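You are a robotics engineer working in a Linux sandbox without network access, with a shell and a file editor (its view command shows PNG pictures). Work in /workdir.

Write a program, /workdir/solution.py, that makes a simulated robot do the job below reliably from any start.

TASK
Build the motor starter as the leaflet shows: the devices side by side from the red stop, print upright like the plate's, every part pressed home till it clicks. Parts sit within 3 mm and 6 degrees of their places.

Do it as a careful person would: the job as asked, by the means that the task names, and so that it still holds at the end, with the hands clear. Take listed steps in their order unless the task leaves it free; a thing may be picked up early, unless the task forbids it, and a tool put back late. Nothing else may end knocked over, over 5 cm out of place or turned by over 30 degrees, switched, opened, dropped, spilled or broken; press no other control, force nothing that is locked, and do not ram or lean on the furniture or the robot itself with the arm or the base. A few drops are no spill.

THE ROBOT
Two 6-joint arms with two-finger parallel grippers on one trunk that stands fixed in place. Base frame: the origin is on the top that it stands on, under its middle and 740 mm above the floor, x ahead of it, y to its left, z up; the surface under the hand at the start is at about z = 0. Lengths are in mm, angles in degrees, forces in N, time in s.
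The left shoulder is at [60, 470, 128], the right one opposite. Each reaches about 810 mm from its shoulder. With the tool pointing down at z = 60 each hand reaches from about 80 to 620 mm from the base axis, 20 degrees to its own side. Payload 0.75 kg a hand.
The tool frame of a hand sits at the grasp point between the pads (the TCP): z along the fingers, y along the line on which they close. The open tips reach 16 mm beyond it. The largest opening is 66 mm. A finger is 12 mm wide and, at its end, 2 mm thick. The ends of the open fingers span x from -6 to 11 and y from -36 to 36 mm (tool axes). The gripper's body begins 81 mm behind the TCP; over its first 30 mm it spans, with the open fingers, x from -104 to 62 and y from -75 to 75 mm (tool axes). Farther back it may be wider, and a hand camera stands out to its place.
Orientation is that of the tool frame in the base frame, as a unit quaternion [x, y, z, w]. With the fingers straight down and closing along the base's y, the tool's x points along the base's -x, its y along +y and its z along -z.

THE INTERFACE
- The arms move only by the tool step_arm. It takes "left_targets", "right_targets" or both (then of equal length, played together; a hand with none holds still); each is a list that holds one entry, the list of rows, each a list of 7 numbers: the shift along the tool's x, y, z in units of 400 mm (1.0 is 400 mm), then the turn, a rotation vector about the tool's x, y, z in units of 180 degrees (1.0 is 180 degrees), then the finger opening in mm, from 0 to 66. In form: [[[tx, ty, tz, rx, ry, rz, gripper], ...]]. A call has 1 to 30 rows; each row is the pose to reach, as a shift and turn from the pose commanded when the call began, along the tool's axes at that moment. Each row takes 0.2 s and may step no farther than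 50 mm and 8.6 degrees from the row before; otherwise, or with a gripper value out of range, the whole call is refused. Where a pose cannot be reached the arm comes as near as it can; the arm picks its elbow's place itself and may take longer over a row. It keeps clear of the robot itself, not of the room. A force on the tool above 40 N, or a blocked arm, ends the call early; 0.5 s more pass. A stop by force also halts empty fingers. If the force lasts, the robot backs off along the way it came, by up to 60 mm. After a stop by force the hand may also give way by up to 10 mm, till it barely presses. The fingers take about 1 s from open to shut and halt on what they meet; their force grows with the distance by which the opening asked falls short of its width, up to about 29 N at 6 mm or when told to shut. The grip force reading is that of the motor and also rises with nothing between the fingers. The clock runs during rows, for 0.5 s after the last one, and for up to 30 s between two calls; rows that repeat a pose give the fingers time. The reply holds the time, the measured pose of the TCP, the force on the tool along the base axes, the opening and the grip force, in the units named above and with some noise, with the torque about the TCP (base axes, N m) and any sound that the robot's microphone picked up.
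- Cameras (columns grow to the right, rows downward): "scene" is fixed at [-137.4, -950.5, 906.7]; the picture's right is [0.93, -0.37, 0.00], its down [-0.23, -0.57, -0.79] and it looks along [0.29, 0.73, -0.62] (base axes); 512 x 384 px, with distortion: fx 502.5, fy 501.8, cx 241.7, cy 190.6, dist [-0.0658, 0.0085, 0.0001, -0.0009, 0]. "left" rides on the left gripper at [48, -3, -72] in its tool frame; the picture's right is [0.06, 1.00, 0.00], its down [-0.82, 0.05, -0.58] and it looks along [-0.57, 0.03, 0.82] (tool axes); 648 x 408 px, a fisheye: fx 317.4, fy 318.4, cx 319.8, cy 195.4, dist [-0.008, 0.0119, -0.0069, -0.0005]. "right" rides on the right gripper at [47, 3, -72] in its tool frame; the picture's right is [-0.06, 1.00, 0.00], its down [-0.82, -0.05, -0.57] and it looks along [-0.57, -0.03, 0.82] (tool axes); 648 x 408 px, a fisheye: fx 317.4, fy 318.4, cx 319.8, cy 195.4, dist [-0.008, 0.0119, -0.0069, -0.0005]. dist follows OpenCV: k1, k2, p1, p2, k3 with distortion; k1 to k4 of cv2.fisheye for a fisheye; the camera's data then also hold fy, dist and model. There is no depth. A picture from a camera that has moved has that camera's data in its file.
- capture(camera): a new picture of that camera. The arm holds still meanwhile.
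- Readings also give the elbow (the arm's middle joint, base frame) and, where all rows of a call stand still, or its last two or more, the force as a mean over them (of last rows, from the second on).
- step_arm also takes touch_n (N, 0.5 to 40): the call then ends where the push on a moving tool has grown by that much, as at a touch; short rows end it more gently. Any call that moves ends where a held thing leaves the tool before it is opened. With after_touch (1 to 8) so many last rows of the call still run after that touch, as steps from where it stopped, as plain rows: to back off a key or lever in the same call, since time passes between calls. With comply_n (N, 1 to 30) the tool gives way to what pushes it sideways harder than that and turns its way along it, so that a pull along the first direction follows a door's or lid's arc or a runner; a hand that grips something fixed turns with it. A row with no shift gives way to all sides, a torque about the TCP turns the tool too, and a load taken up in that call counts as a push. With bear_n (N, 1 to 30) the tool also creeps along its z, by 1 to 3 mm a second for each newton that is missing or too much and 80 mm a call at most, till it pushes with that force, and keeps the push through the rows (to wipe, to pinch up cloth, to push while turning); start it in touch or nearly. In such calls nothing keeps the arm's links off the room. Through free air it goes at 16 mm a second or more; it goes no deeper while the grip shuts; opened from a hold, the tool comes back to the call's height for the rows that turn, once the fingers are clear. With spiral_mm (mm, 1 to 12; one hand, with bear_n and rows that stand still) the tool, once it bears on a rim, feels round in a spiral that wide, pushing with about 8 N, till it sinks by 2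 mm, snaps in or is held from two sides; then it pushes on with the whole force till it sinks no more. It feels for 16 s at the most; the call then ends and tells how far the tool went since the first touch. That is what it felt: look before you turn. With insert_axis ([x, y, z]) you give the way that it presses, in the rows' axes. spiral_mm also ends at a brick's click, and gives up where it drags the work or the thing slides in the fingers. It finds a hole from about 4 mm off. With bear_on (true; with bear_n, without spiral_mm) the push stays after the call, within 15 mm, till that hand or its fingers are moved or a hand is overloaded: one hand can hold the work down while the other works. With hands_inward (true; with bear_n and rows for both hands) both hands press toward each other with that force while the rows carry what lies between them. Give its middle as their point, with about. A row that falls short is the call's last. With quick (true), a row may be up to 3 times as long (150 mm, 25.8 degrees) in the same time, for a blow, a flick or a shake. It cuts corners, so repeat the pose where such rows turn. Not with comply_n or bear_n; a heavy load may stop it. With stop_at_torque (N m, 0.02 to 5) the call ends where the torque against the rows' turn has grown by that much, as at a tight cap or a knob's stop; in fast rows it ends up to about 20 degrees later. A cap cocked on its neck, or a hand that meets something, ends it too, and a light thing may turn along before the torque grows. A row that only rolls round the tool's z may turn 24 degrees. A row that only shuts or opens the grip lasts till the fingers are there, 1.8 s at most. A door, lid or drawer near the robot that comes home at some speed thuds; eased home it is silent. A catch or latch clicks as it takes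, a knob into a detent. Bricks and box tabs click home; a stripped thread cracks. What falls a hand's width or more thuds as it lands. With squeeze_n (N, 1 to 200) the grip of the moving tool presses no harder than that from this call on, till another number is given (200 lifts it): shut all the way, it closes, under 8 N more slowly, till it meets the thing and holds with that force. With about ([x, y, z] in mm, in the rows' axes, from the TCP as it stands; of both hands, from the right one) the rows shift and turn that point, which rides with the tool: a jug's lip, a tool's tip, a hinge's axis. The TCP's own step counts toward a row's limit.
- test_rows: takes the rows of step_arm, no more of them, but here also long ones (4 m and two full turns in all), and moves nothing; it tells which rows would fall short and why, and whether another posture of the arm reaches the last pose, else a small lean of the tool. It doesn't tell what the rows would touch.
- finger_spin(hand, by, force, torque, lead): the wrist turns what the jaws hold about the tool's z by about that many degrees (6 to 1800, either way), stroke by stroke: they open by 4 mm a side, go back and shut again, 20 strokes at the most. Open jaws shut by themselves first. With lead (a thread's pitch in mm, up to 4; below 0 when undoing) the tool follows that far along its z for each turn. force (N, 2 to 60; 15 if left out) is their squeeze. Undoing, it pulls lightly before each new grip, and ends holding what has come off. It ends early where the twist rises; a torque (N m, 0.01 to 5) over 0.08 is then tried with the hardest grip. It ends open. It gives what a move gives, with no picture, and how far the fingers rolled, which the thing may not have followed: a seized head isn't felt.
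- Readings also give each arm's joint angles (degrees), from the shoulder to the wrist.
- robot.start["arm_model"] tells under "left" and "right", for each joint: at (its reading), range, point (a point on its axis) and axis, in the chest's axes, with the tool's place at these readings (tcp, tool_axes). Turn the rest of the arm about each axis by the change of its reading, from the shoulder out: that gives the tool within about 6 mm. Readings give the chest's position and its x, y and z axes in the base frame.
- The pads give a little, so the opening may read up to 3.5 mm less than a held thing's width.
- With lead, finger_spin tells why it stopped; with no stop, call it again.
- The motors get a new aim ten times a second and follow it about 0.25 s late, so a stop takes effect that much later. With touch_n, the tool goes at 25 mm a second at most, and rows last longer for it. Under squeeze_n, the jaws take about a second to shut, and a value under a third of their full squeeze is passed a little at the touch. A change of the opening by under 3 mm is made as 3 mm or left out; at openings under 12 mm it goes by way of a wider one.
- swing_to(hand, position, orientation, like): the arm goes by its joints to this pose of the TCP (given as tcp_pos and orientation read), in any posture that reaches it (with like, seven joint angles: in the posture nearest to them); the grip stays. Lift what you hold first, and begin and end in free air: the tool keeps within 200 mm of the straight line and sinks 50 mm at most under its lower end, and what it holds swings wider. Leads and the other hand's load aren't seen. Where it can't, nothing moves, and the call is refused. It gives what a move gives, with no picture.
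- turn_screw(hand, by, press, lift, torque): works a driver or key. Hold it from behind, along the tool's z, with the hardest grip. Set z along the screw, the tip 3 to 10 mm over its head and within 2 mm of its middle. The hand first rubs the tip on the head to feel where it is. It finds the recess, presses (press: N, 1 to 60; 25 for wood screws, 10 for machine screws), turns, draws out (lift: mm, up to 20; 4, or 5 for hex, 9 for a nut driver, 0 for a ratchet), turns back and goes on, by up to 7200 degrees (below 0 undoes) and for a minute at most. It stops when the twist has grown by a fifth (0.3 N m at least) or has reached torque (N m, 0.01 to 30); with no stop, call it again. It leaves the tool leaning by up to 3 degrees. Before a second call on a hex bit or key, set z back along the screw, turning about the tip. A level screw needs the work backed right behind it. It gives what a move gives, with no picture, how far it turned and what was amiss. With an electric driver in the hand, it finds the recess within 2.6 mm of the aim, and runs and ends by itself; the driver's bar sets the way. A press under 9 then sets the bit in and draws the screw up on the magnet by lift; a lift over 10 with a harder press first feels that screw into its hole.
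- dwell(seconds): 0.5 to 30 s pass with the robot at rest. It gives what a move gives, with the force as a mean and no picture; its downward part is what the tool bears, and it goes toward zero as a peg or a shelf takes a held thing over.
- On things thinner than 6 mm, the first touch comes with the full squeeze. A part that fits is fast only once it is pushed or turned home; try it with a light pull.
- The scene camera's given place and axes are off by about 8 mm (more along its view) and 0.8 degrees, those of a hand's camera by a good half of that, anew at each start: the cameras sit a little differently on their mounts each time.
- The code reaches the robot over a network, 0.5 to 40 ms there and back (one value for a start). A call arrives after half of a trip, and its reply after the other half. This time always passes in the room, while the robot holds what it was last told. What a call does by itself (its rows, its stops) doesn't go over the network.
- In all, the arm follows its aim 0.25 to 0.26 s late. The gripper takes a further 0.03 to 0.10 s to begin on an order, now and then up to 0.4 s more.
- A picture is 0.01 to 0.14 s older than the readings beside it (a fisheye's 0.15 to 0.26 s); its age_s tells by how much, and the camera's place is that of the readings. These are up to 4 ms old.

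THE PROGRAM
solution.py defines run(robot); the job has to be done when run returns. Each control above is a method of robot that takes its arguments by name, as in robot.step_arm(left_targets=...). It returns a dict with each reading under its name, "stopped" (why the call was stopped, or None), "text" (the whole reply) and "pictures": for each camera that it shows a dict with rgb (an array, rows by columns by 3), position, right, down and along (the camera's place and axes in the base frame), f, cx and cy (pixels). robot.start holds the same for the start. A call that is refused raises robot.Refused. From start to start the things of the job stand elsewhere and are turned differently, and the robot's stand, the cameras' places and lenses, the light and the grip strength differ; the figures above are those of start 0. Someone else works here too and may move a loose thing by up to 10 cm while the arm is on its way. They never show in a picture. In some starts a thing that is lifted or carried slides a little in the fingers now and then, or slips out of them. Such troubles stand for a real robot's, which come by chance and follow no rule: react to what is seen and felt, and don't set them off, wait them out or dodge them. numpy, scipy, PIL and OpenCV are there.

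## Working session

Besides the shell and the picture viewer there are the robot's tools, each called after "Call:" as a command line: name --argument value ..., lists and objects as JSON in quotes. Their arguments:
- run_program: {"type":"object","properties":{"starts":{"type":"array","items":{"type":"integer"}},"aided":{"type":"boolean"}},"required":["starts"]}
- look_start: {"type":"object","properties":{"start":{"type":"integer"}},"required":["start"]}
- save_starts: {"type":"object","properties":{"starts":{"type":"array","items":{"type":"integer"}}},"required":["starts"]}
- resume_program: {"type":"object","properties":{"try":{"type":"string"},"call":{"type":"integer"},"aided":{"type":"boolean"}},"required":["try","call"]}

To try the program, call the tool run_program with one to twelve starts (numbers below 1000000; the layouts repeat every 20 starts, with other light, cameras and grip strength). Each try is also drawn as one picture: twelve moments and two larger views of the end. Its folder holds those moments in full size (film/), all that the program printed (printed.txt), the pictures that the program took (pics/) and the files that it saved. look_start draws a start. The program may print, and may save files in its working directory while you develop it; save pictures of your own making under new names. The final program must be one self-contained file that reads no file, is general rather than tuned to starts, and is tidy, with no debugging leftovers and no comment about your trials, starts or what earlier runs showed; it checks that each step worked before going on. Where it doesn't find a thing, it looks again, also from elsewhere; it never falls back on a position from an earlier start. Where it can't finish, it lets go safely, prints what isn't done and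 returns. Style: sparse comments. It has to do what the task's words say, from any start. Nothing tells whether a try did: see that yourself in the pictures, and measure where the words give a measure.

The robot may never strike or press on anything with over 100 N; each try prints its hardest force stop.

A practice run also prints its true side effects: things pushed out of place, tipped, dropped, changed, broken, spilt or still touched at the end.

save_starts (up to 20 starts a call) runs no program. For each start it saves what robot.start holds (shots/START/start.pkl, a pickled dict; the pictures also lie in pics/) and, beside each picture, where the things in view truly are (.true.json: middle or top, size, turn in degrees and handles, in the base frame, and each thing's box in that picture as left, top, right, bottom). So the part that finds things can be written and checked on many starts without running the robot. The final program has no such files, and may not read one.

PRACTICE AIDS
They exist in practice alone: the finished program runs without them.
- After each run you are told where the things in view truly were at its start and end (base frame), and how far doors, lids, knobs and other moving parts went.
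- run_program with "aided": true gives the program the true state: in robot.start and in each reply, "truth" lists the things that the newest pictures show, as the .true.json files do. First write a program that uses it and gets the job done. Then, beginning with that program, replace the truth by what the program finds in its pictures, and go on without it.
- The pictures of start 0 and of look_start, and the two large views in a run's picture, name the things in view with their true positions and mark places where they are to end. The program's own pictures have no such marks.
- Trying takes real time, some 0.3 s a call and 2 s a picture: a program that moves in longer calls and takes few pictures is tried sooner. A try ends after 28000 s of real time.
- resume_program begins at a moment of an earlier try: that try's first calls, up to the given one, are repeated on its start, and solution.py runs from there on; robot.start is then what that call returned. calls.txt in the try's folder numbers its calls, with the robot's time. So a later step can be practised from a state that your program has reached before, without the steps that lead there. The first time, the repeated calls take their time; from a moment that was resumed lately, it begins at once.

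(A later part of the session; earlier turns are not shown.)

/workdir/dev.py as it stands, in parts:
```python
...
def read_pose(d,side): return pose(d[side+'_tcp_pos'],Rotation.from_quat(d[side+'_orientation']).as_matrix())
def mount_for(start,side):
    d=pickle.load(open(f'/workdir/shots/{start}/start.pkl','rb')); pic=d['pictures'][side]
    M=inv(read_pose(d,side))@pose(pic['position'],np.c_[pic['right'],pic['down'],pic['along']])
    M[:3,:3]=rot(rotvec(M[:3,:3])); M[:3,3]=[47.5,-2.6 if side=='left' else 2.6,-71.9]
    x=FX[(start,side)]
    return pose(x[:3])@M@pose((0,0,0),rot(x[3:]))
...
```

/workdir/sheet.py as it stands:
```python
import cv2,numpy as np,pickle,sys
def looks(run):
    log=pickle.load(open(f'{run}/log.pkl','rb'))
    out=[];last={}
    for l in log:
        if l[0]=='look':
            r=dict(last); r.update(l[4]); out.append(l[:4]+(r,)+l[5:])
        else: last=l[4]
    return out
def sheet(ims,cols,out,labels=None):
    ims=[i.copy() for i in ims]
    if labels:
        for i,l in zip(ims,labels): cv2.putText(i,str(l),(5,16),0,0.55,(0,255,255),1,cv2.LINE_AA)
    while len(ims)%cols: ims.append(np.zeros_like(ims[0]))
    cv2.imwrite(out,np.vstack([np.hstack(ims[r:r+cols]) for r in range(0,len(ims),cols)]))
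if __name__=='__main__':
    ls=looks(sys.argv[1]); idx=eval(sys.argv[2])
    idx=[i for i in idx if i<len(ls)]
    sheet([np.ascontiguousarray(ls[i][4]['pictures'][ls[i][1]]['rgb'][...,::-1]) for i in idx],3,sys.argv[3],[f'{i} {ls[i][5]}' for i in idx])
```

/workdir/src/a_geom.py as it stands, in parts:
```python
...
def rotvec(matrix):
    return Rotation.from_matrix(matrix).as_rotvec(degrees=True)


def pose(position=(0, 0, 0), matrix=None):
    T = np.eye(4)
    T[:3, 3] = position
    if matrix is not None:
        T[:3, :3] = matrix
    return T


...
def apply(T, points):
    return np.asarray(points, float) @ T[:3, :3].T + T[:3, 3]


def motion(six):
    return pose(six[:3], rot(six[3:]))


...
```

```bash
cd /workdir && cat > am.py <<'EOF'
from dev import *
class Chain:
    def __init__(s,m,chest):
        k=[0,1,3,4,5,6]; s.at=np.array(m['at'])[k]; s.p=np.array(m['point'])[k]+chest; a=np.array(m['axis'])[k]; s.a=a/norm(a,axis=1)[:,None]
        s.T0=pose(np.array(m['tcp'])+chest,rot(rotvec(np.array(m['tool_axes']).T))); s.range=np.array(m['range'])[k]
    def fk(s,q,jac=False):
        T=np.eye(4); ax=[];pt=[]
        for a,p,d in zip(s.a,s.p,q-s.at):
            ax.append(T[:3,:3]@a); pt.append(apply(T,p)); R=rot(a*d); T=T@pose(p-R@p,R)
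        T=T@s.T0
        if not jac: return T
        ax=np.array(ax); return T,np.vstack([np.radians(np.cross(ax,T[:3,3]-np.array(pt))).T,ax.T])
    def ik(s,G,q):
        for i in range(8):
            T,J=s.fk(q,True); q=q+np.linalg.solve(J,diff(G,T))
        return q
def diff(A,B): return np.r_[A[:3,3]-B[:3,3],rotvec(A[:3,:3]@B[:3,:3].T)]
def q6(d,side): return np.array(d[side+'_joint angles'])[[0,1,3,4,5,6]]
if __name__=='__main__':
  ls=looks('runs/003_start3')
  P,B,C=pickle.load(open('tmp/ba3b.pkl','rb'))
  ids=[i for i,T,s in pickle.load(open('tmp/poses3.pkl','rb'))]
  st=pickle.load(open('shots/3/start.pkl','rb'))
  for side in('left','right'):
    ch=Chain(st['arm_model'][side],np.array(st['chest position'])); M=mount_for(3,side)
    D=[(ls[i],c,i) for i,c in zip(ids,C) if ls[i][1]==side]
    Q=[ch.ik(read_pose(l[4],side),q6(l[4],side)) for l,c,i in D]
    print(side,'ik-q',np.abs(np.array(Q)-[q6(l[4],side) for l,c,i in D]).max(0))
    def res(z,full):
        r=[]
        for q,(l,c,i) in zip(Q,D):
            T=ch.fk(q+z[:6]); T=pose(z[12:15])@T@motion(z[6:12])@M
            r.append(diff(c@inv(M),T@inv(M)))
        r=np.array(r)
        return np.r_[(r/[1,1,1,.3,.3,.3]).ravel(),z[:6]/4,z[6:12]/([3,3,6,.3,.3,.3]),z[12:15]/(3 if full else .01)]
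    for full in(0,1):
        s=least_squares(res,np.zeros(15),args=(full,),loss='soft_l1'); r=s.fun[:-15].reshape(-1,6)*[1,1,1,.3,.3,.3]
        print(s.x,'\nrms',r.std(0))
    for q,(l,c,i) in zip(Q,D):
        qt=ch.ik(c@inv(M)@inv(motion(s.x[6:12])),q); qc=ch.ik(pose(l[2],l[3]),q)
        print(i,l[5].ljust(13),q.round(0),'true-read',qt-q,'cmd-read',qc-q)
EOF
python3 am.py
```

```text
left ik-q [0.09 0.77 1.7  0.16 0.82 0.29]
[ 1.07  0.25 -0.26 -2.86 -0.05 -0.09  0.72  0.14 -0.65  0.16  0.09  0.   -0.    0.   -0.  ] 
rms [0.81 0.62 0.52 0.12 0.15 0.12]
[ 0.98  0.32 -0.59 -2.87  0.2  -0.15  0.64  0.03 -0.88  0.16  0.09  0.   -1.22  0.15 -1.49] 
rms [0.77 0.58 0.51 0.12 0.15 0.09]
0 br_0_24       [ 26.  -4. 120.  10.  85.  23.] true-read [ 1.08 -0.14  0.05 -2.85 -0.34 -0.03] cmd-read [-0.35  0.47  0.17 -0.17 -0.06  0.1 ]
1 fh_0_24       [ 36.   4. 111.  14.  85.  32.] true-read [ 1.12  0.11  0.02 -2.81 -0.15 -0.21] cmd-read [ 0.31  0.24 -0.3   0.04 -0.25  0.63]
2 co_0_24       [ 44.  12. 100.  16.  86.  40.] true-read [ 1.14  0.21 -0.15 -2.81 -0.08 -0.15] cmd-read [ 0.27  0.43 -0.26  0.08 -0.1   0.33]
3 ax_0_24       [32. 29. 73. 13. 98. 31.] true-read [ 1.    0.39 -0.32 -2.83  0.07 -0.25] cmd-read [-0.05 -0.05  0.03 -0.41 -0.14 -0.16]
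4 so_0_24       [23. 22. 86. 10. 95. 22.] true-read [ 0.77  0.54 -0.56 -2.56  0.24 -0.38] cmd-read [-0.29 -1.43  0.79 -0.57 -0.17 -0.18]
5 ti_0_24       [16. 18. 93.  7. 93. 15.] true-read [ 0.83  0.35 -0.27 -2.72 -0.19 -0.54] cmd-read [-0.36 -1.31  0.6  -0.71 -0.1  -0.22]
6 br_0_-12      [ 49. -32. 142. -10.  62.  53.] true-read [ 1.65  0.11 -0.15 -3.25  0.03  0.86] cmd-read [ 0.96  0.74  0.04 -0.5   0.21  1.32]
7 fh_0_-12      [ 60. -19. 133. -12.  60.  65.] true-read [ 1.42  0.05 -0.05 -3.03 -0.04  0.49] cmd-read [ 0.78  0.7  -1.02 -0.1   0.41  0.53]
8 co_0_-12      [ 66.  -6. 120. -13.  61.  72.] true-read [ 1.28  0.32 -0.36 -2.93  0.08  0.33] cmd-read [ 0.41  0.39 -0.74  0.07  0.43  0.18]
9 ax_0_-12      [ 48.   1. 112. -10.  59.  53.] true-read [ 0.98  0.07 -0.14 -2.85 -0.1  -0.13] cmd-read [ 0.05  0.62 -0.78 -0.25 -0.02  0.04]
10 so_0_-12      [ 37.  -8. 123.  -8.  56.  41.] true-read [ 1.06  0.23 -0.24 -2.98 -0.12  0.07] cmd-read [-0.06  0.   -0.19 -0.5   0.02  0.17]
11 ti_0_-12      [ 25. -12. 127.  -5.  55.  28.] true-read [ 0.85  0.32 -0.16 -2.91 -0.37 -0.34] cmd-read [-0.01 -0.2   0.26 -0.78 -0.31  0.28]
12 br_-90_-15    [ 15. -28. 140.  16.  64. -82.] true-read [ 0.99 -0.14  0.05 -2.77 -0.12 -0.27] cmd-read [-0.08  0.45  0.21 -0.22 -0.02  0.  ]
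13 fh_-90_-15    [ 33. -21. 136.  15.  58. -64.] true-read [ 1.33  0.16 -0.05 -3.02 -0.28  0.14] cmd-read [ 0.59  0.74 -0.8  -0.28 -0.16  0.55]
14 co_-90_-15    [ 45. -11. 126.  13.  55. -52.] true-read [ 1.38  0.17 -0.14 -3.02 -0.11  0.18] cmd-read [ 0.58  0.22 -0.51 -0.36  0.01  0.63]
15 ax_-90_-15    [ 25.   3. 110.  16.  62. -72.] true-read [ 1.02  0.29 -0.21 -2.84 -0.14 -0.21] cmd-read [-0.13  0.28 -0.14 -0.25 -0.51 -0.26]
16 so_-90_-15    [ 13.  -0. 115.  17.  63. -84.] true-read [ 1.11  0.3  -0.22 -3.01 -0.23 -0.02] cmd-read [ 0.02 -1.04  0.88 -0.6  -0.43  0.17]
17 ti_-90_-15    [  6.  -3. 118.  17.  65. -92.] true-read [ 0.97  0.45 -0.31 -2.83 -0.12 -0.32] cmd-read [-0.34 -1.02  0.48 -0.64  0.04 -0.07]
18 br_90_-15     [ 50.  -9. 123. -10.  77. 143.] true-read [ 1.05  0.05 -0.24 -2.71  0.12 -0.03] cmd-read [ 0.19  0.3   0.81 -0.07 -0.43  0.42]
19 fh_90_-15     [ 57.   2. 111.  -8.  79. 149.] true-read [ 1.17  0.06  0.06 -2.9  -0.26  0.02] cmd-read [ 0.23  0.26 -0.19  0.13 -0.13  0.37]
20 co_90_-15     [ 62.  13.  96.  -7.  84. 153.] true-read [ 1.15  0.47 -0.52 -2.87  0.26  0.02] cmd-read [ 0.36  0.55 -0.63  0.26 -0.    0.46]
21 ax_90_-15     [ 49.  28.  73. -10.  90. 140.] true-read [ 1.14  0.57 -0.67 -2.99  0.35  0.03] cmd-read [ 0.02  0.25 -0.3  -0.17 -0.24  0.05]
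22 so_90_-15     [ 41.  16.  93. -11.  82. 134.] true-read [ 0.95  0.42 -0.52 -2.9   0.02 -0.03] cmd-read [ 0.06 -1.08  0.88 -0.34 -0.57  0.17]
23 ti_90_-15     [ 32.   7. 106. -13.  76. 126.] true-read [ 0.75  0.21 -0.29 -2.69 -0.13 -0.21] cmd-read [ 0.05 -0.68  0.41 -0.41 -0.22  0.17]
24 br_90_24      [ 12. -28. 142.  27.  63.  90.] true-read [ 1.06 -0.25  0.11 -2.79 -0.21 -0.33] cmd-read [-0.36  0.24  0.31 -0.05  0.11 -0.35]
25 fh_90_24      [ 30. -21. 137.  26.  54. 107.] true-read [ 1.27  0.08  0.05 -2.86 -0.24 -0.16] cmd-read [ 0.33  0.71 -0.34 -0.13 -0.43  0.33]
26 co_90_24      [ 43. -12. 129.  24.  49. 119.] true-read [ 1.38  0.17  0.02 -2.96 -0.32  0.15] cmd-read [ 0.69  0.62 -0.34 -0.29 -0.44  0.82]
27 ax_90_24      [ 26.   5. 109.  26.  58. 104.] true-read [ 1.12  0.4  -0.3  -2.91 -0.07 -0.16] cmd-read [ 0.07  0.24 -0.01 -0.15 -0.58 -0.11]
28 so_90_24      [ 14.   0. 116.  27.  61.  92.] true-read [ 0.99  0.55 -0.43 -2.81  0.01 -0.23] cmd-read [-0.3  -0.85  0.75 -0.32 -0.32 -0.28]
29 ti_90_24      [  3.  -2. 119.  28.  65.  81.] true-read [ 0.95  0.57 -0.41 -2.83 -0.05 -0.21] cmd-read [-0.05 -0.86  0.37 -0.84 -0.19  0.31]
30 plL100_0_24   [50. 27. 76. 18. 92. 49.] true-read [ 1.15  0.38 -0.57 -2.79  0.09 -0.04] cmd-read [ 0.26 -0.18  0.9  -0.06 -0.47 -0.28]
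31 plL30_0_24    [55. 41. 59. 19. 94. 54.] true-read [ 1.01  0.3  -0.31 -2.53 -0.03 -0.11] cmd-read [ 0.22 -0.16  0.37  0.32 -0.65  0.17]
32 plL-50_0_24   [ 58.  63.  16.  22. 112.  65.] true-read [ 0.99 -0.88  2.35 -2.73 -1.39 -0.46] cmd-read [ 1.21 -8.48 17.69 -1.64 -9.18 -3.03]
33 plL100_90_0   [ 61.  17.  89.  -0.  74. 151.] true-read [ 1.25  0.65 -0.91 -2.89  0.35  0.04] cmd-read [ 1.25  3.13 -4.62  0.23  1.43  1.19]
34 plL30_90_0    [ 64.  28.  78.  -0.  74. 154.] true-read [ 1.15  0.4  -0.55 -2.87  0.01  0.12] cmd-read [ 0.97  3.2  -5.51  0.37  1.95  1.03]
35 plL-50_90_0   [ 68.  47.  46.  -0.  88. 158.] true-read [ 1.15  0.49 -0.6  -2.93  0.13  0.04] cmd-read [  0.72   5.4  -10.52   0.44   4.69   0.87]
right ik-q [0.14 0.94 1.84 0.12 0.83 0.39]
[  0.3   -0.43   0.84   0.74  -1.77   4.51  -0.44   0.29 -11.42  -0.26  -0.77   0.02  -0.    -0.     0.  ] 
rms [1.09 1.49 1.22 0.29 0.25 0.16]
[-0.15  0.06 -0.21  0.63 -1.32  4.12 -0.73  0.29 -9.93 -0.28 -0.7   0.02 -5.4  -0.25 -0.59] 
rms [1.05 0.91 0.96 0.25 0.24 0.13]
36 g_0_24        [ 35.  -3. 124.  14.  78.  30.] true-read [ 0.55 -0.82  0.76  0.7  -1.65  4.62] cmd-read [ 0.09  0.93  0.06 -0.44  0.11  0.26]
37 bl_0_24       [ 16. -12. 134.   8.  80.  13.] true-read [ 0.08 -0.84  0.9   0.92 -1.54  4.3 ] cmd-read [-0.16  0.13 -0.23 -1.12  0.58  0.29]
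38 fc_0_24       [ 17.   4. 116.   8.  82.  15.] true-read [-0.05 -0.75  1.1   0.73 -1.7   4.02] cmd-read [ 0.73  0.79 -1.38 -0.69  0.75  1.16]
39 es_0_24       [ 30.  11. 106.  13.  84.  26.] true-read [ 0.35 -0.65  1.    0.69 -1.83  4.39] cmd-read [-0.02  0.6  -0.42 -0.57  0.1   0.38]
40 or_0_24       [24. 23. 88. 10. 91. 23.] true-read [ 0.11 -0.11  0.66  0.74 -1.45  4.72] cmd-read [-0.01  0.41 -0.38 -0.72  0.02  0.11]
41 ym_0_24       [14. 19. 96.  7. 89. 13.] true-read [-0.14 -0.09  0.47  0.85 -1.15  4.21] cmd-read [-0.17 -1.06  0.38 -1.05  0.05 -0.01]
42 g_0_-12       [ 63. -26. 143. -13.  57.  69.] true-read [ 1.44 -0.59  0.18  0.52 -0.88  5.83] cmd-read [ 0.39  1.45 -0.35 -0.21  0.19  0.36]
43 bl_0_-12      [ 40. -47. 155.  -8.  62.  43.] true-read [ 1.87 -1.4   0.6   0.13 -0.72  6.32] cmd-read [-0.33  0.63 -0.06 -0.59  0.61 -0.34]
44 fc_0_-12      [ 34. -26. 144.  -7.  52.  38.] true-read [ 0.73 -1.23  0.81  0.44 -1.07  5.04] cmd-read [ 0.19  1.19 -1.1  -0.97  0.28  0.6 ]
45 es_0_-12      [ 48. -12. 132. -11.  51.  55.] true-read [ 0.63 -0.62  0.52  0.59 -1.26  4.81] cmd-read [ 0.16  1.12 -1.17 -0.51  0.73  0.04]
46 or_0_-12      [ 37.  -2. 121.  -8.  51.  42.] true-read [ 0.56 -0.67  0.79  0.15 -1.47  5.2 ] cmd-read [-0.07  0.75 -0.64 -0.88  0.1   0.2 ]
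47 ym_0_-12      [ 23. -10. 130.  -5.  49.  26.] true-read [ 0.14 -0.53  0.42  0.56 -1.23  4.36] cmd-read [ 0.32 -0.52  0.19 -1.34  0.38  0.84]
48 g_-90_-15     [ 59.  -6. 126.  -8.  72. 152.] true-read [ 1.   -0.46  0.46  0.68 -1.31  5.13] cmd-read [ 0.09  0.99  0.09 -0.26  0.26  0.42]
49 bl_-90_-15    [ 45. -22. 141. -10.  71. 140.] true-read [ 1.03 -0.84  0.58  0.71 -1.1   5.34] cmd-read [-0.3   0.37  0.14 -0.69  0.33 -0.16]
50 fc_-90_-15    [ 40.  -4. 125. -12.  69. 135.] true-read [ 0.4  -0.78  0.86  0.77 -1.44  4.68] cmd-read [ 0.04  0.93 -1.29 -0.62  0.84  0.12]
51 es_-90_-15    [ 49.   6. 112. -10.  73. 142.] true-read [ 0.53 -0.66  0.78  0.7  -1.66  4.61] cmd-read [ 0.43  0.93 -1.16 -0.23  0.74  0.53]
52 or_-90_-15    [ 40.  16.  96. -11.  77. 134.] true-read [ 0.21 -0.29  0.64  0.82 -1.45  4.65] cmd-read [ 0.1   0.25  0.02 -0.63  0.23  0.23]
53 ym_-90_-15    [ 31.   9. 109. -12.  71. 126.] true-read [ 0.24 -0.15  0.43  0.54 -1.22  4.72] cmd-read [-0.07 -0.53  0.36 -1.04  0.15  0.15]
54 g_90_-15      [ 33. -28. 145.  16.  54. -65.] true-read [ 0.99 -1.14  0.49  0.23 -1.13  5.5 ] cmd-read [ 0.32  0.67  0.05 -0.62 -0.02  0.33]
55 bl_90_-15     [  3. -36. 151.  18.  64. -94.] true-read [ 1.27 -1.07  0.57  0.39 -1.48  5.59] cmd-read [-5.6  -0.15 -0.29 -1.19  2.05 -4.83]
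56 fc_90_-15     [  7. -16. 137.  19.  58. -92.] true-read [-0.03 -0.82  0.73  0.5  -1.19  4.16] cmd-read [-2.55 -0.01 -0.8  -1.19  1.17 -1.81]
57 es_90_-15     [ 28. -10. 131.  18.  53. -72.] true-read [ 0.35 -0.79  0.79  0.84 -1.55  4.31] cmd-read [-2.17  0.05 -0.14 -0.92  0.66 -1.55]
58 or_90_-15     [ 20.   2. 116.  18.  57. -79.] true-read [ 0.07 -0.64  0.94  0.79 -1.7   4.2 ] cmd-read [-2.08 -0.02 -0.15 -1.04  0.72 -1.51]
59 ym_90_-15     [  5.  -0. 121.  19.  60. -94.] true-read [-0.31 -0.46  0.82  0.92 -1.7   3.97] cmd-read [-2.24 -0.65 -0.17 -1.43  0.8  -1.29]
60 g_90_24       [ 62.   0. 120. -11.  80. -24.] true-read [ 0.8  -0.28  0.21  0.94 -1.12  4.97] cmd-read [-1.27 -1.44  2.93 -0.49 -0.48 -1.07]
61 bl_90_24      [ 51. -16. 138. -15.  77. -33.] true-read [ 1.12 -0.55  0.49  0.89 -1.23  5.33] cmd-read [-2.39 -2.01  2.15 -1.07  0.15 -2.21]
62 fc_90_24      [ 43.  -0. 122. -17.  76. -40.] true-read [ 0.39 -0.72  0.88  0.87 -1.5   4.66] cmd-read [-2.1  -0.81  1.24 -1.05 -0.36 -1.72]
63 es_90_24      [ 52.  11. 106. -15.  82. -34.] true-read [ 0.58 -0.43  0.64  0.7  -1.44  4.8 ] cmd-read [-0.99 -1.08  1.99 -0.51 -0.59 -0.56]
64 or_90_24      [ 43.  20.  93. -17.  84. -42.] true-read [ 0.16 -0.35  0.72  0.87 -1.52  4.4 ] cmd-read [-1.4  -0.97  1.94 -0.82 -0.75 -1.17]
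65 ym_90_24      [ 34.  11. 107. -19.  77. -49.] true-read [-0.11 -0.35  0.63  1.06 -1.76  3.96] cmd-read [-1.89 -1.58  2.12 -1.32 -1.04 -1.4 ]
66 plR-140_90_0  [ 58.  13. 103.  -0.  63. -31.] true-read [ 0.62 -0.53  0.6   0.3  -1.44  5.01] cmd-read [-1.52 -1.46  3.01  0.37 -1.15 -1.84]
67 plR-60_90_0   [ 63.  25.  84.  -0.  70. -27.] true-read [ 0.5  -0.79  1.25  0.45 -2.02  4.86] cmd-read [-0.73 -1.6   3.58  0.34 -1.73 -0.92]
68 plR20_90_0    [ 67.  40.  59.  -0.  81. -23.] true-read [ 0.41 -1.12  1.91  0.47 -2.31  4.76] cmd-read [-0.63 -2.39  4.96  0.3  -2.45 -0.68]
69 plR100_90_0   [ 69.  59.  17.  -0. 104. -22.] true-read [ 0.28 -2.97  5.22  0.59 -4.42  4.7 ] cmd-read [  0.19  10.38 -21.49   0.39  11.7    0.37]
70 plR-140_0_24  [47. 24. 91. 18. 82. 41.] true-read [ 0.6  -0.3   0.44  0.6  -1.73  4.64] cmd-read [ 0.08  0.29 -1.02 -0.07  1.5   1.36]
71 plR-60_0_24   [53. 35. 72. 19. 88. 49.] true-read [ 0.27 -0.81  1.58  0.89 -2.34  4.15] cmd-read [ 0.49  0.54 -2.27  0.29  1.81  1.5 ]
72 plR20_0_24    [ 58.  53.  39.  20. 100.  59.] true-read [ 0.19 -2.17  4.26  0.78 -3.64  3.68] cmd-read [ 0.15  0.94 -3.07  0.48  2.13  1.44]
73 plR100_0_24   [ 59.  66.  12.  22. 113.  66.] true-read [-0.08 -6.13 11.49 -0.23 -7.65  1.51] cmd-read [  -4.86  376.51 -760.91 -150.22  412.47  214.79]
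```

```bash
cd /workdir && cat > fr.py <<'EOF'
from am import *
for s in (8,18):
    log=pickle.load(open(f'runs/004_start{s}/log.pkl','rb')); st=pickle.load(open(f'shots/{s}/start.pkl','rb'))
    ch=Chain(st['arm_model']['right'],np.array(st['chest position']))
    gs=[l for l in log if l[0]=='go'][-47:]
    prev=None
    for l in gs:
        q=ch.ik(read_pose(l[4],'right'),q6(l[4],'right')); qc=ch.ik(pose(l[2],l[3]),q)
        if prev is not None: print(l[2]-[270,-100,80],'err',read_pose(l[4],'right')[:3,3]-l[2],'dcmd',qc-prev[1],'dq',q-prev[0],'lag',qc-q)
        prev=q,qc
    print(ch.fk(q,True)[1])
EOF
python3 fr.py
```

```text
[ 0.  0. -0.] err [3.6 0.2 7.7] dcmd [ -0.     3.82   8.3   -0.   -12.12   0.01] dq [  0.08   3.89   7.12  -0.03 -11.96  -0.14] lag [ 0.36  0.69  0.53  0.11 -0.41  0.16]
[ 1.  0. -0.] err [2.4 0.  6.3] dcmd [-0.12  0.09 -0.13 -0.    0.05 -0.12] dq [-0.    0.12  0.11  0.03 -0.11 -0.02] lag [ 0.25  0.66  0.28  0.07 -0.25  0.06]
[ 2.  0. -0.] err [ 1.  -0.3  5.6] dcmd [-0.12  0.09 -0.13 -0.    0.05 -0.12] dq [ 0.03 -0.03  0.19  0.   -0.16 -0.14] lag [ 0.1   0.78 -0.04  0.07 -0.04  0.08]
[ 3.  0. -0.] err [-0.1 -0.2  3.6] dcmd [-0.12  0.09 -0.13 -0.    0.05 -0.12] dq [ 0.04  0.3  -0.05 -0.06 -0.    0.06] lag [-0.05  0.57 -0.13  0.13  0.   -0.1 ]
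[ 4.  0. -0.] err [-0.8  0.1  3.6] dcmd [-0.12  0.09 -0.13 -0.    0.05 -0.12] dq [-0.07  0.05 -0.08  0.12 -0.   -0.11] lag [-0.1   0.6  -0.18  0.01  0.05 -0.11]
[ 5.  0. -0.] err [-1.4 -0.1  3.6] dcmd [-0.12  0.09 -0.14 -0.    0.05 -0.12] dq [-0.06  0.   -0.01  0.    0.   -0.06] lag [-0.16  0.68 -0.31  0.01  0.1  -0.16]
[ 6.  0. -0.] err [-2.2 -0.4  2.4] dcmd [-0.12  0.09 -0.14 -0.    0.05 -0.12] dq [-0.06  0.12  0.06  0.03 -0.07 -0.07] lag [-0.22  0.65 -0.5  -0.02  0.21 -0.21]
[ 4.  0. -0.] err [ 0.  -0.2  2.3] dcmd [ 0.23 -0.18  0.27  0.   -0.1   0.23] dq [ 0.06  0.01  0.01 -0.15 -0.1   0.11] lag [-0.04  0.46 -0.24  0.13  0.22 -0.09]
[ 2.  0. -0.] err [2.  0.  2.3] dcmd [ 0.23 -0.17  0.27  0.   -0.09  0.23] dq [ 0.01  0.03 -0.05 -0.    0.02  0.01] lag [0.18 0.26 0.07 0.13 0.11 0.13]
[ 0.  0. -0.] err [3.1 0.7 2. ] dcmd [ 0.23 -0.17  0.27  0.   -0.09  0.23] dq [ 0.1   0.03  0.01  0.12 -0.08  0.05] lag [0.31 0.06 0.32 0.01 0.09 0.31]
[-2.  0. -0.] err [2.7 0.  0. ] dcmd [ 0.23 -0.17  0.26  0.   -0.09  0.23] dq [ 0.31  0.    0.41 -0.18 -0.13  0.38] lag [ 0.24 -0.12  0.18  0.19  0.13  0.16]
[-4.  0. -0.] err [ 3.5 -0.6 -1.3] dcmd [ 0.24 -0.17  0.26  0.   -0.09  0.24] dq [ 0.09 -0.03  0.32  0.03 -0.18  0.07] lag [ 0.39 -0.25  0.12  0.15  0.21  0.33]
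[-6.  0. -0.] err [ 3.2  0.3 -2.1] dcmd [ 0.24 -0.17  0.26  0.   -0.09  0.24] dq [ 0.33 -0.    0.17 -0.   -0.17  0.33] lag [ 0.29 -0.42  0.21  0.15  0.29  0.23]
[-4.  0. -0.] err [ 0.7 -0.5 -3. ] dcmd [-0.24  0.17 -0.26 -0.    0.09 -0.24] dq [-0.01 -0.03  0.23  0.03 -0.09 -0.02] lag [ 0.06 -0.22 -0.28  0.12  0.47  0.02]
[-2.  0. -0.] err [-1.5 -0.9 -2.9] dcmd [-0.24  0.17 -0.26 -0.    0.09 -0.24] dq [-0.02 -0.02  0.01  0.03  0.12 -0.03] lag [-0.15 -0.04 -0.55  0.09  0.44 -0.19]
[ 0.  0. -0.] err [-2.8 -1.6 -2.8] dcmd [-0.23  0.17 -0.26 -0.    0.09 -0.23] dq [-0.16  0.08 -0.14  0.07  0.28 -0.18] lag [-0.23  0.06 -0.67  0.02  0.25 -0.24]
[ 0.  1. -0.] err [-2.4 -2.4 -1.9] dcmd [ 0.07  0.15 -0.23  0.    0.08  0.07] dq [ 0.03 -0.05 -0.11 -0.15  0.08  0.09] lag [-0.2   0.26 -0.79  0.17  0.25 -0.26]
[ 0.  2. -0.] err [-2.1 -3.  -1.4] dcmd [ 0.07  0.15 -0.23  0.    0.08  0.07] dq [-0.05 -0.04 -0.05  0.09 -0.06 -0.08] lag [-0.09  0.45 -0.98  0.09  0.39 -0.12]
[ 0.  3. -0.] err [-1.2 -2.9  0.4] dcmd [ 0.07  0.15 -0.23  0.    0.08  0.07] dq [-0.06 -0.04 -0.31  0.05  0.1  -0.08] lag [ 0.04  0.64 -0.9   0.03  0.37  0.02]
[ 0.  4. -0.] err [-1.1 -3.7  0.5] dcmd [ 0.07  0.15 -0.24  0.    0.08  0.07] dq [ 0.    0.03 -0.07  0.    0.04  0.  ] lag [ 0.1   0.76 -1.07  0.03  0.42  0.09]
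[ 0.  5. -0.] err [-0.7 -3.8  0.4] dcmd [ 0.07  0.15 -0.24  0.    0.08  0.07] dq [ 0.03  0.11 -0.15 -0.03 -0.07  0.04] lag [ 0.14  0.8  -1.15  0.07  0.57  0.11]
[ 0.  6. -0.] err [ 0.1 -3.9  1.8] dcmd [ 0.07  0.15 -0.24  0.    0.08  0.06] dq [-0.02  0.04 -0.35 -0.03  0.2  -0.01] lag [ 0.22  0.92 -1.04  0.1   0.46  0.19]
[ 0.  4. -0.] err [ 0.3 -1.4  1.8] dcmd [-0.13 -0.31  0.47 -0.   -0.17 -0.13] dq [ 0.02  0.03 -0.04 -0.03 -0.1   0.04] lag [ 0.07  0.58 -0.53  0.13  0.39  0.02]
[ 0.  2. -0.] err [0.4 1.2 1.7] dcmd [-0.13 -0.3   0.47 -0.   -0.17 -0.13] dq [-0.02  0.09 -0.11  0.12 -0.   -0.07] lag [-0.04  0.19  0.05  0.01  0.23 -0.04]
[ 0.  0. -0.] err [0.1 2.1 0.6] dcmd [-0.13 -0.3   0.47 -0.   -0.16 -0.13] dq [ 0.01 -0.09  0.37 -0.12 -0.25  0.06] lag [-0.18 -0.02  0.15  0.13  0.31 -0.24]
[ 0. -2. -0.] err [-0.8  2.1 -1.9] dcmd [-0.13 -0.3   0.46 -0.   -0.16 -0.13] dq [-0.02  0.02  0.48 -0.02 -0.14 -0.01] lag [-0.3  -0.34  0.13  0.15  0.29 -0.36]
[ 0. -4. -0.] err [-0.1  1.5 -3.8] dcmd [-0.13 -0.3   0.46 -0.   -0.16 -0.13] dq [-0.25  0.03  0.35 -0.02 -0.02 -0.24] lag [-0.19 -0.67  0.24  0.17  0.15 -0.26]
[ 0. -6. -0.] err [-0.9  2.4 -3.3] dcmd [-0.14 -0.3   0.46 -0.   -0.16 -0.14] dq [-0.02 -0.36  0.44  0.09 -0.23 -0.05] lag [-0.31 -0.61  0.25  0.09  0.22 -0.34]
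[ 0. -4. -0.] err [-0.2 -0.1 -3.3] dcmd [ 0.14  0.3  -0.46  0.    0.16  0.14] dq [-0.12 -0.01  0.02 -0.   -0.01 -0.12] lag [-0.05 -0.3  -0.23  0.09  0.39 -0.09]
[ 0. -2. -0.] err [-0.4 -2.5 -3.2] dcmd [ 0.13  0.3  -0.46  0.    0.16  0.13] dq [ 0.03  0.   -0.02 -0.09  0.16  0.07] lag [ 0.05  0.   -0.67  0.18  0.39 -0.02]
[ 0.  0. -0.] err [ 0.  -3.8 -2.3] dcmd [ 0.13  0.3  -0.46  0.    0.16  0.13] dq [-0.04 -0.01 -0.17  0.09  0.04 -0.07] lag [ 0.22  0.32 -0.97  0.09  0.51  0.18]
[0. 0. 1.] err [ 0.2 -3.3 -2.1] dcmd [ 0.   -0.07 -0.1   0.    0.17 -0.  ] dq [ 0.01  0.   -0.25  0.    0.25  0.01] lag [ 0.21  0.24 -0.81  0.09  0.42  0.17]
[0. 0. 2.] err [ 0.2 -3.2 -2.2] dcmd [ 0.   -0.07 -0.1   0.    0.17 -0.  ] dq [ 0.04  0.03 -0.24 -0.09  0.35  0.08] lag [ 0.16  0.14 -0.66  0.17  0.25  0.09]
[0. 0. 3.] err [ 0.  -3.4 -3.1] dcmd [ 0.   -0.07 -0.1   0.    0.17 -0.  ] dq [ 0.01 -0.05  0.06  0.   -0.01  0.01] lag [ 0.15  0.12 -0.82  0.17  0.42  0.08]
[0. 0. 4.] err [ 0.3 -2.9 -3.4] dcmd [ 0.   -0.07 -0.1   0.    0.17 -0.  ] dq [-0.    0.05 -0.22  0.    0.17 -0.  ] lag [ 0.15 -0.   -0.7   0.17  0.42  0.09]
[0. 0. 5.] err [ 0.2 -3.2 -4.1] dcmd [ 0.   -0.07 -0.1   0.    0.17 -0.  ] dq [-0.02 -0.01 -0.05  0.03  0.17 -0.04] lag [ 0.18 -0.06 -0.75  0.14  0.42  0.12]
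[0. 0. 6.] err [ 0.1 -3.7 -4.7] dcmd [ 0.   -0.07 -0.1   0.    0.17 -0.  ] dq [-0.04 -0.05 -0.01  0.03  0.17 -0.05] lag [ 0.21 -0.09 -0.84  0.11  0.42  0.17]
[0. 0. 4.] err [ 0.3 -3.3 -2.5] dcmd [-0.    0.14  0.2  -0.   -0.34  0.  ] dq [ 0.02 -0.   -0.04 -0.03 -0.07  0.03] lag [ 0.19  0.06 -0.6   0.14  0.16  0.14]
[0. 0. 2.] err [ 1.  -1.7 -0.4] dcmd [-0.    0.14  0.19 -0.   -0.34  0.  ] dq [ 0.03  0.01 -0.03 -0.01 -0.45  0.03] lag [ 0.16  0.19 -0.38  0.15  0.26  0.11]
[ 0.  0. -0.] err [ 1.2 -1.2  1.6] dcmd [-0.    0.14  0.19 -0.   -0.34  0.  ] dq [ 0.02  0.03 -0.04 -0.03 -0.1   0.04] lag [ 0.14  0.31 -0.14  0.19  0.03  0.07]
[ 0.  0. -2.] err [ 1.9 -0.3  3.5] dcmd [-0.    0.15  0.19 -0.   -0.34  0.  ] dq [-0.03 -0.02  0.05  0.02 -0.39 -0.04] lag [ 0.17  0.47 -0.    0.16  0.08  0.11]
[ 0.  0. -4.] err [2.3 0.9 5.3] dcmd [-0.    0.15  0.19 -0.   -0.33  0.  ] dq [ 0.01  0.08 -0.08  0.05 -0.25 -0.01] lag [0.16 0.54 0.26 0.11 0.   0.12]
[ 0.  0. -6.] err [2.5 0.8 6.1] dcmd [-0.    0.15  0.18 -0.   -0.33  0.  ] dq [-0.   -0.04  0.32 -0.07 -0.5   0.03] lag [0.16 0.73 0.13 0.18 0.16 0.09]
[ 0.  0. -4.] err [ 1.9 -0.2  3.7] dcmd [ 0.   -0.15 -0.18  0.    0.33 -0.  ] dq [ 0.01  0.04  0.01 -0.02  0.31  0.02] lag [ 0.15  0.54 -0.07  0.2   0.19  0.07]
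[ 0.  0. -2.] err [ 1.1 -1.   1.7] dcmd [ 0.   -0.15 -0.19  0.    0.33 -0.  ] dq [ 0.01 -0.06  0.08  0.07  0.19 -0.01] lag [ 0.14  0.45 -0.34  0.13  0.33  0.09]
[ 0.  0. -0.] err [ 0.7 -2.2 -0.2] dcmd [ 0.   -0.15 -0.19  0.    0.34 -0.  ] dq [-0.08 -0.02  0.01  0.1   0.34 -0.12] lag [ 0.21  0.32 -0.54  0.03  0.33  0.2 ]
[[-6.42 -0.42 -2.75 -2.78 -1.73  0.  ]
 [ 3.68 -0.73 -4.79  1.59 -3.02  0.  ]
 [ 0.   -7.4  -4.83 -0.   -0.01  0.  ]
 [ 0.   -0.87 -0.87  0.46 -0.87  0.  ]
 [ 0.    0.5   0.5   0.8   0.5   0.  ]
 [ 1.    0.    0.   -0.39 -0.   -1.  ]]
[ 0.  0. -0.] err [2.5 0.4 7.4] dcmd [  0.     3.81   8.31  -0.   -12.12   0.  ] dq [  0.     3.59   7.4   -0.07 -12.05  -0.11] lag [ 0.19  0.87  0.19  0.18 -0.04 -0.37]
[ 1.  0. -0.] err [ 0.7 -0.4  5.1] dcmd [-0.12  0.09 -0.13 -0.    0.05 -0.12] dq [ 0.05  0.19  0.18 -0.02 -0.01  0.06] lag [ 0.02  0.77 -0.12  0.2   0.02 -0.54]
[ 2.  0. -0.] err [-0.3 -0.4  5.1] dcmd [-0.12  0.09 -0.13 -0.    0.05 -0.12] dq [-0.    0.   -0.    0.    0.   -0.08] lag [-0.09  0.85 -0.26  0.2   0.06 -0.57]
[ 3.  0. -0.] err [-1.4 -0.4  3.6] dcmd [-0.12  0.09 -0.13 -0.    0.05 -0.12] dq [ 0.03  0.25 -0.07 -0.05  0.07 -0.19] lag [-0.25  0.69 -0.32  0.25  0.04 -0.5 ]
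[ 4.  0. -0.] err [-2.4 -0.4  3.4] dcmd [-0.12  0.09 -0.13 -0.    0.05 -0.12] dq [ 0.01 -0.05  0.12 -0.03 -0.18  0.03] lag [-0.38  0.83 -0.57  0.28  0.26 -0.65]
[ 5.  0. -0.] err [-2.6 -0.8  1.8] dcmd [-0.12  0.09 -0.13 -0.    0.05 -0.12] dq [-0.15  0.26 -0.06  0.07  0.03 -0.17] lag [-0.34  0.66 -0.64  0.22  0.28 -0.59]
[ 6.  0. -0.] err [-2.7 -1.2  1.7] dcmd [-0.12  0.09 -0.14 -0.    0.05 -0.12] dq [-0.13  0.02 -0.02  0.   -0.01 -0.13] lag [-0.33  0.72 -0.76  0.22  0.34 -0.57]
[ 4.  0. -0.] err [-0.6 -1.1  1.7] dcmd [ 0.23 -0.18  0.27  0.   -0.1   0.23] dq [-0.    0.02 -0.04  0.    0.01 -0.01] lag [-0.09  0.52 -0.46  0.22  0.23 -0.34]
[ 2.  0. -0.] err [ 1.5 -0.8  1.7] dcmd [ 0.23 -0.17  0.27  0.   -0.09  0.23] dq [ 0.02 -0.01  0.02 -0.03 -0.12  0.04] lag [ 0.12  0.36 -0.21  0.25  0.26 -0.14]
[ 0.  0. -0.] err [1.8 0.  1.8] dcmd [ 0.23 -0.17  0.26  0.   -0.09  0.23] dq [ 0.25 -0.03  0.03 -0.    0.   -0.07] lag [0.1  0.22 0.03 0.25 0.16 0.17]
[-2.  0. -0.] err [3.1 0.8 1.5] dcmd [ 0.23 -0.17  0.26  0.   -0.09  0.23] dq [ 0.14  0.08 -0.06 -0.   -0.02  0.3 ] lag [ 0.2  -0.03  0.35  0.25  0.09  0.1 ]
[-4.  0. -0.] err [2.7 0.2 0.5] dcmd [ 0.24 -0.17  0.26  0.   -0.09  0.24] dq [ 0.27 -0.07  0.32 -0.05  0.01  0.29] lag [ 0.17 -0.13  0.3   0.31 -0.01  0.05]
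[-6.  0. -0.] err [ 2.9  0.8 -0.2] dcmd [ 0.24 -0.17  0.26  0.   -0.09  0.24] dq [ 0.22  0.12 -0.04  0.07  0.14  0.2 ] lag [ 0.19 -0.42  0.6   0.24 -0.24  0.09]
[-4.  0. -0.] err [ 0.9  0.8 -0.2] dcmd [-0.24  0.17 -0.26 -0.    0.09 -0.24] dq [0. 0. 0. 0. 0. 0.] lag [-0.05 -0.25  0.34  0.24 -0.16 -0.14]
[-2.  0. -0.] err [-1.2  0.7 -0.2] dcmd [-0.24  0.17 -0.26 -0.    0.09 -0.24] dq [ 0.01 -0.02  0.04 -0.   -0.01  0.01] lag [-0.29 -0.06  0.05  0.24 -0.05 -0.38]
[ 0.  0. -0.] err [-2.  -0.4 -0.2] dcmd [-0.23  0.17 -0.26 -0.    0.09 -0.23] dq [-0.21 -0.07  0.1  -0.   -0.04 -0.05] lag [-0.31  0.18 -0.32  0.24  0.07 -0.57]
[ 0.  1. -0.] err [-2.  -1.5 -0.1] dcmd [ 0.07  0.15 -0.23  0.    0.08  0.07] dq [-0.01 -0.02  0.01  0.    0.01 -0.01] lag [-0.24  0.35 -0.56  0.24  0.15 -0.49]
[ 0.  2. -0.] err [-2.  -2.6  0. ] dcmd [ 0.07  0.15 -0.23  0.    0.08  0.07] dq [-0.01 -0.02  0.01  0.    0.01 -0.01] lag [-0.17  0.53 -0.81  0.24  0.22 -0.42]
[ 0.  3. -0.] err [-1.6 -2.9  0.8] dcmd [ 0.07  0.15 -0.23  0.    0.08  0.07] dq [ 0.03 -0.05 -0.09 -0.07 -0.08  0.05] lag [-0.13  0.73 -0.96  0.31  0.39 -0.41]
[ 0.  4. -0.] err [-0.8 -2.5  1.2] dcmd [ 0.07  0.15 -0.24  0.    0.08  0.07] dq [-0.    0.25 -0.47  0.    0.22 -0.  ] lag [-0.06  0.63 -0.72  0.31  0.25 -0.34]
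[ 0.  5. -0.] err [-0.8 -3.3  1.2] dcmd [ 0.07  0.15 -0.24  0.    0.08  0.07] dq [ 0.01  0.03 -0.05  0.    0.02  0.01] lag [-0.01  0.75 -0.91  0.31  0.32 -0.29]
[ 0.  6. -0.] err [-0.1 -3.   2. ] dcmd [ 0.06  0.15 -0.24  0.    0.08  0.06] dq [ 0.    0.2  -0.47  0.    0.27  0.  ] lag [ 0.05  0.71 -0.68  0.31  0.13 -0.23]
[ 0.  4. -0.] err [ 0.2 -0.5  2. ] dcmd [-0.13 -0.31  0.47 -0.   -0.17 -0.13] dq [-0.04  0.02 -0.02  0.09 -0.13 -0.07] lag [-0.04  0.38 -0.18  0.22  0.1  -0.28]
[ 0.  2. -0.] err [0.4 1.9 1.9] dcmd [-0.13 -0.3   0.47 -0.   -0.17 -0.13] dq [ 0.02  0.02 -0.01 -0.03 -0.12  0.03] lag [-0.19  0.06  0.3   0.25  0.05 -0.45]
[ 0.  0. -0.] err [-0.5  2.3 -0.1] dcmd [-0.13 -0.3   0.47 -0.   -0.16 -0.13] dq [ 0.02 -0.02  0.45 -0.05 -0.17  0.04] lag [-0.34 -0.22  0.31  0.31  0.06 -0.62]
[ 0. -2. -0.] err [-0.6  2.1 -2.4] dcmd [-0.13 -0.3   0.46 -0.   -0.16 -0.13] dq [-0.11 -0.02  0.51 -0.05 -0.24 -0.09] lag [-0.37 -0.5   0.27  0.36  0.14 -0.67]
[ 0. -4. -0.] err [-0.7  1.9 -3.7] dcmd [-0.13 -0.3   0.46 -0.   -0.16 -0.13] dq [-0.16 -0.11  0.44  0.07 -0.11 -0.19] lag [-0.34 -0.69  0.29  0.29  0.09 -0.61]
[ 0. -6. -0.] err [-0.6  1.9 -2.7] dcmd [-0.14 -0.3   0.46 -0.   -0.16 -0.14] dq [-0.18 -0.45  0.49  0.09 -0.18 -0.22] lag [-0.29 -0.54  0.26  0.21  0.11 -0.53]
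[ 0. -4. -0.] err [-0.6 -0.2 -2.7] dcmd [ 0.14  0.3  -0.46  0.    0.16  0.14] dq [-0.01 -0.01  0.02 -0.   -0.01 -0.01] lag [-0.15 -0.22 -0.22  0.21  0.27 -0.39]
[ 0. -2. -0.] err [-0.7 -2.4 -2.6] dcmd [ 0.13  0.3  -0.46  0.    0.16  0.13] dq [ 0.04  0.04 -0.08 -0.09  0.18  0.07] lag [-0.05  0.04 -0.6   0.29  0.25 -0.33]
[ 0.  0. -0.] err [ 0.1 -3.  -0.6] dcmd [ 0.13  0.3  -0.46  0.    0.16  0.13] dq [-0.04  0.05 -0.49  0.09  0.3  -0.15] lag [ 0.12  0.3  -0.58  0.21  0.11 -0.04]
[0. 0. 1.] err [ 0.1 -3.  -1.5] dcmd [-0.   -0.07 -0.1   0.    0.17 -0.  ] dq [-0.   -0.01 -0.01  0.    0.02 -0.  ] lag [ 0.12  0.23 -0.67  0.21  0.26 -0.04]
[0. 0. 2.] err [-0.1 -3.3 -2.2] dcmd [-0.   -0.07 -0.1   0.    0.17 -0.  ] dq [ 0.04  0.   -0.06 -0.09  0.2   0.15] lag [ 0.08  0.16 -0.7   0.29  0.23 -0.19]
[0. 0. 3.] err [-0.4 -3.2 -2.7] dcmd [-0.   -0.07 -0.1   0.    0.17 -0.  ] dq [ 0.04 -0.05 -0.03  0.    0.08  0.04] lag [ 0.04  0.13 -0.76  0.29  0.32 -0.24]
[0. 0. 4.] err [-0.6 -3.6 -3.5] dcmd [-0.   -0.07 -0.1   0.    0.17 -0.  ] dq [-0.02 -0.03 -0.    0.03  0.14 -0.03] lag [ 0.06  0.09 -0.86  0.26  0.35 -0.2 ]
[0. 0. 5.] err [-0.2 -3.  -3.3] dcmd [-0.   -0.07 -0.1   0.    0.17 -0.  ] dq [-0.01  0.04 -0.31  0.    0.27 -0.01] lag [ 0.06 -0.02 -0.65  0.26  0.25 -0.2 ]
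[0. 0. 6.] err [-0.1 -2.9 -4.1] dcmd [-0.   -0.07 -0.1   0.    0.17 -0.  ] dq [-0.01  0.01 -0.06  0.    0.05 -0.01] lag [ 0.07 -0.1  -0.69  0.26  0.37 -0.19]
[0. 0. 4.] err [-0.1 -2.7 -2. ] dcmd [ 0.    0.14  0.2  -0.   -0.34  0.  ] dq [ 0.01  0.02 -0.06  0.    0.03  0.01] lag [ 0.06  0.02 -0.44  0.26  0.   -0.2 ]
[0. 0. 2.] err [ 0.4 -2.   0.1] dcmd [ 0.    0.14  0.19 -0.   -0.34  0.  ] dq [-0.02 -0.08  0.1   0.02 -0.38 -0.11] lag [ 0.08  0.24 -0.35  0.24  0.05 -0.1 ]
[ 0.  0. -0.] err [ 1.1 -1.1  2.2] dcmd [ 0.    0.14  0.19 -0.   -0.34  0.  ] dq [ 0.01  0.06 -0.11 -0.07 -0.17  0.03] lag [ 0.07  0.33 -0.05  0.3  -0.12 -0.13]
[ 0.  0. -2.] err [ 1.3 -0.1  4.2] dcmd [ 0.    0.15  0.19 -0.   -0.34  0.  ] dq [ 0.03 -0.05  0.08  0.02 -0.39  0.11] lag [ 0.04  0.52  0.06  0.29 -0.07 -0.24]
[ 0.  0. -4.] err [2.1 0.9 6.2] dcmd [ 0.    0.15  0.19 -0.   -0.34  0.  ] dq [-0.05  0.07 -0.1   0.05 -0.22 -0.07] lag [ 0.09  0.6   0.35  0.23 -0.18 -0.17]
[ 0.  0. -6.] err [2.3 1.3 7. ] dcmd [ 0.    0.15  0.18 -0.   -0.33  0.  ] dq [ 0.03  0.03  0.2  -0.07 -0.45  0.06] lag [ 0.05  0.72  0.33  0.3  -0.06 -0.23]
[ 0.  0. -4.] err [2.2 1.2 4.8] dcmd [-0.   -0.15 -0.18  0.    0.33 -0.  ] dq [ 0.01 -0.01  0.06 -0.   -0.05  0.01] lag [ 0.05  0.58  0.09  0.3   0.32 -0.23]
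[ 0.  0. -2.] err [1.9 0.6 2.8] dcmd [-0.   -0.15 -0.19  0.    0.34 -0.  ] dq [ 0.02  0.04 -0.06 -0.05  0.27  0.04] lag [ 0.03  0.4  -0.04  0.35  0.38 -0.27]
[ 0.  0. -0.] err [ 0.9 -0.7  0.6] dcmd [-0.   -0.15 -0.19  0.    0.34 -0.  ] dq [0.03 0.02 0.01 0.01 0.44 0.02] lag [ 0.    0.24 -0.24  0.34  0.27 -0.29]
[[-6.45 -0.41 -2.71 -2.8  -1.71  0.  ]
 [ 3.68 -0.72 -4.79  1.58 -3.04 -0.  ]
 [ 0.   -7.42 -4.85 -0.02 -0.02  0.  ]
 [ 0.   -0.87 -0.87  0.46 -0.87  0.01]
 [ 0.    0.49  0.49  0.8   0.49  0.  ]
 [ 1.    0.   -0.   -0.39 -0.01 -1.  ]]
```

```bash
cd /workdir && cat > lay.py <<'EOF'
import json,glob,numpy as np,pickle
np.set_printoptions(precision=0,suppress=True,linewidth=170)
LAY={}
for s in range(20):
    seen={}
    for f in glob.glob(f'shots/{s}/pics/*.true.json'):
        for t in json.load(open(f))['things']: seen[(t['name'],tuple(t['centre']))]=t
    LAY[s]=list(seen.values())
if __name__=='__main__':
    by={}
    for s in LAY:
        for t in LAY[s]: by.setdefault(t['name'],[]).append([*t['centre'][:2],t['yaw'],np.hypot(t['centre'][0]-60,abs(t['centre'][1])-470)])
    for n,v in by.items(): v=np.array(v); print(n.ljust(22),len(v),v.min(0),v.max(0))
    print([len(LAY[s]) for s in LAY])
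EOF
python3 lay.py; cat runs/003_start3/calls.txt | head -5; ls runs/003_start3 | head -20
```

```text
circuit breaker        20 [188. 335. -90. 170.] [254. 365. -80. 235.]
fuse holder            20 [197. 260. -97. 231.] [254. 290. -87. 285.]
rail contactor         20 [205. 189. -91. 294.] [255. 220. -81. 341.]
blue timer             20 [316. 345. -95. 270.] [385. 392. -85. 345.]
relay socket           20 [323. 283. -88. 301.] [384. 330. -78. 372.]
grey terminal          60 [ 191. -360. -104.  179.] [ 240. -242.  -83.  288.]
blue terminal          20 [ 193. -414. -102.  145.] [ 240. -399.  -88.  190.]
earth terminal         20 [ 276. -270.  -95.  313.] [ 325. -243.  -81.  344.]
end stop               20 [ 279. -324.  -97.  275.] [ 324. -297.  -83.  310.]
fuse carrier           20 [ 283. -384.  -96.  240.] [ 323. -357.  -82.  283.]
auxiliary block        20 [333. 201. -89. 356.] [385. 249. -79. 419.]
orange relay           20 [ 361. -313.  -96.  356.] [ 407. -268.  -82.  393.]
yellow marker          20 [ 366. -397.  -96.  315.] [ 406. -352.  -82.  363.]
mounting plate         18 [270. -25. -90. 492.] [270. -25. -90. 492.]
switchgear kit board   2 [290. 265. -90. 308.] [322. 267. -89. 331.]
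[16, 16, 16, 16, 16, 16, 16, 16, 16, 16, 16, 16, 16, 16, 16, 16, 16, 16, 16, 16]
1 1.3 s step_arm
2 3.4 s step_arm
3 5.0 s step_arm
4 5.0 s capture
5 6.1 s step_arm
calls.txt
film
film.png
log.pkl
pics
printed.txt
solution.py
```

```bash
cd /workdir && cat > fr2.py <<'EOF'
from am import *
for run,s in (('003_start3',3),('004_start8',8)):
    log=pickle.load(open(f'runs/{run}/log.pkl','rb')); st=pickle.load(open(f'shots/{s}/start.pkl','rb'))
    for side in('left','right'):
        ch=Chain(st['arm_model'][side],np.array([0,0,128.]))
        r=np.array([diff(read_pose(l[4],side),ch.fk(q6(l[4],side))) for l in log if l[0]=='go' and l[1]==side])
        print(run,side,len(r),r.mean(0),r.std(0),np.abs(r).max(0))
print(log[-1][4]['text'])
print(np.array([l[4]['right_joint angles'] for l in log[-12:]]))
EOF
python3 fr2.py
```

```text
003_start3 left 50 [-0.01  0.01 -0.05  0.    0.02  0.  ] [0.25 0.19 0.23 0.06 0.06 0.07] [0.43 0.46 0.5  0.13 0.19 0.19]
003_start3 right 60 [ 0.08 -0.03  0.07  0.01 -0.01 -0.02] [0.19 0.24 0.22 0.06 0.06 0.05] [0.43 0.59 0.55 0.15 0.15 0.11]
004_start8 left 8 [-0.04 -0.12 -0.03  0.    0.02 -0.  ] [0.14 0.21 0.14 0.03 0.06 0.06] [0.26 0.43 0.32 0.07 0.09 0.09]
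004_start8 right 55 [ 0.06  0.04  0.12  0.03 -0.01 -0.02] [0.26 0.22 0.29 0.07 0.05 0.07] [0.51 0.49 0.64 0.16 0.14 0.15]
t: 67.9
left_tcp_pos: [198.8, 300.2, 200.0]
left_orientation: [-0.001, 1.0, 0.001, 0.003]
left_force: [0.7, -0.2, -0.9]
left_ft_torque: [0.01, 0.01, 0.03]
left_finger_gap: 65.7
left_gripper_force: 0.1
left_joint angles: [50.9, -26.4, 0.0, 120.9, -0.2, 85.4, 51.0]
left_elbow: [8.8, 532.0, 423.2]
right_tcp_pos: [270.7, -102.2, 79.8]
right_orientation: [-0.707, 0.707, 0.0, 0.001]
right_force: [-0.6, -1.7, -0.6]
right_ft_torque: [0.07, 0.01, 0.02]
right_finger_gap: 66.0
right_gripper_force: 0.0
right_joint angles: [60.3, 17.6, 0.0, 95.3, -0.2, 67.1, -29.7]
right_elbow: [133.0, -341.9, 396.0]
right joints allow a turn about the tool's z of: [200.0, -140.0]
chest position: [-0.1, 0.0, 128.1]
chest axes: [[1.0, 0.0, 0.0], [0.0, 1.0, 0.0], [0.0, 0.0, 1.0]]
[[ 60.2  17.6   0.   95.1  -0.2  67.7 -29.8]
 [ 60.3  17.6   0.   95.1  -0.2  67.8 -29.8]
 [ 60.3  17.6   0.   95.   -0.2  68.  -29.8]
 [ 60.3  17.6   0.   95.   -0.2  67.9 -29.8]
 [ 60.3  17.6   0.   95.   -0.2  67.5 -29.8]
 [ 60.3  17.6   0.   95.   -0.2  67.3 -29.8]
 [ 60.3  17.6   0.   95.   -0.2  67.  -29.8]
 [ 60.3  17.6   0.   95.   -0.2  66.6 -29.8]
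 [ 60.3  17.6   0.   95.3  -0.2  66.2 -29.7]
 [ 60.3  17.6   0.   95.3  -0.2  66.5 -29.7]
 [ 60.3  17.6   0.   95.3  -0.2  66.8 -29.7]
 [ 60.3  17.6   0.   95.3  -0.2  67.1 -29.7]]
```

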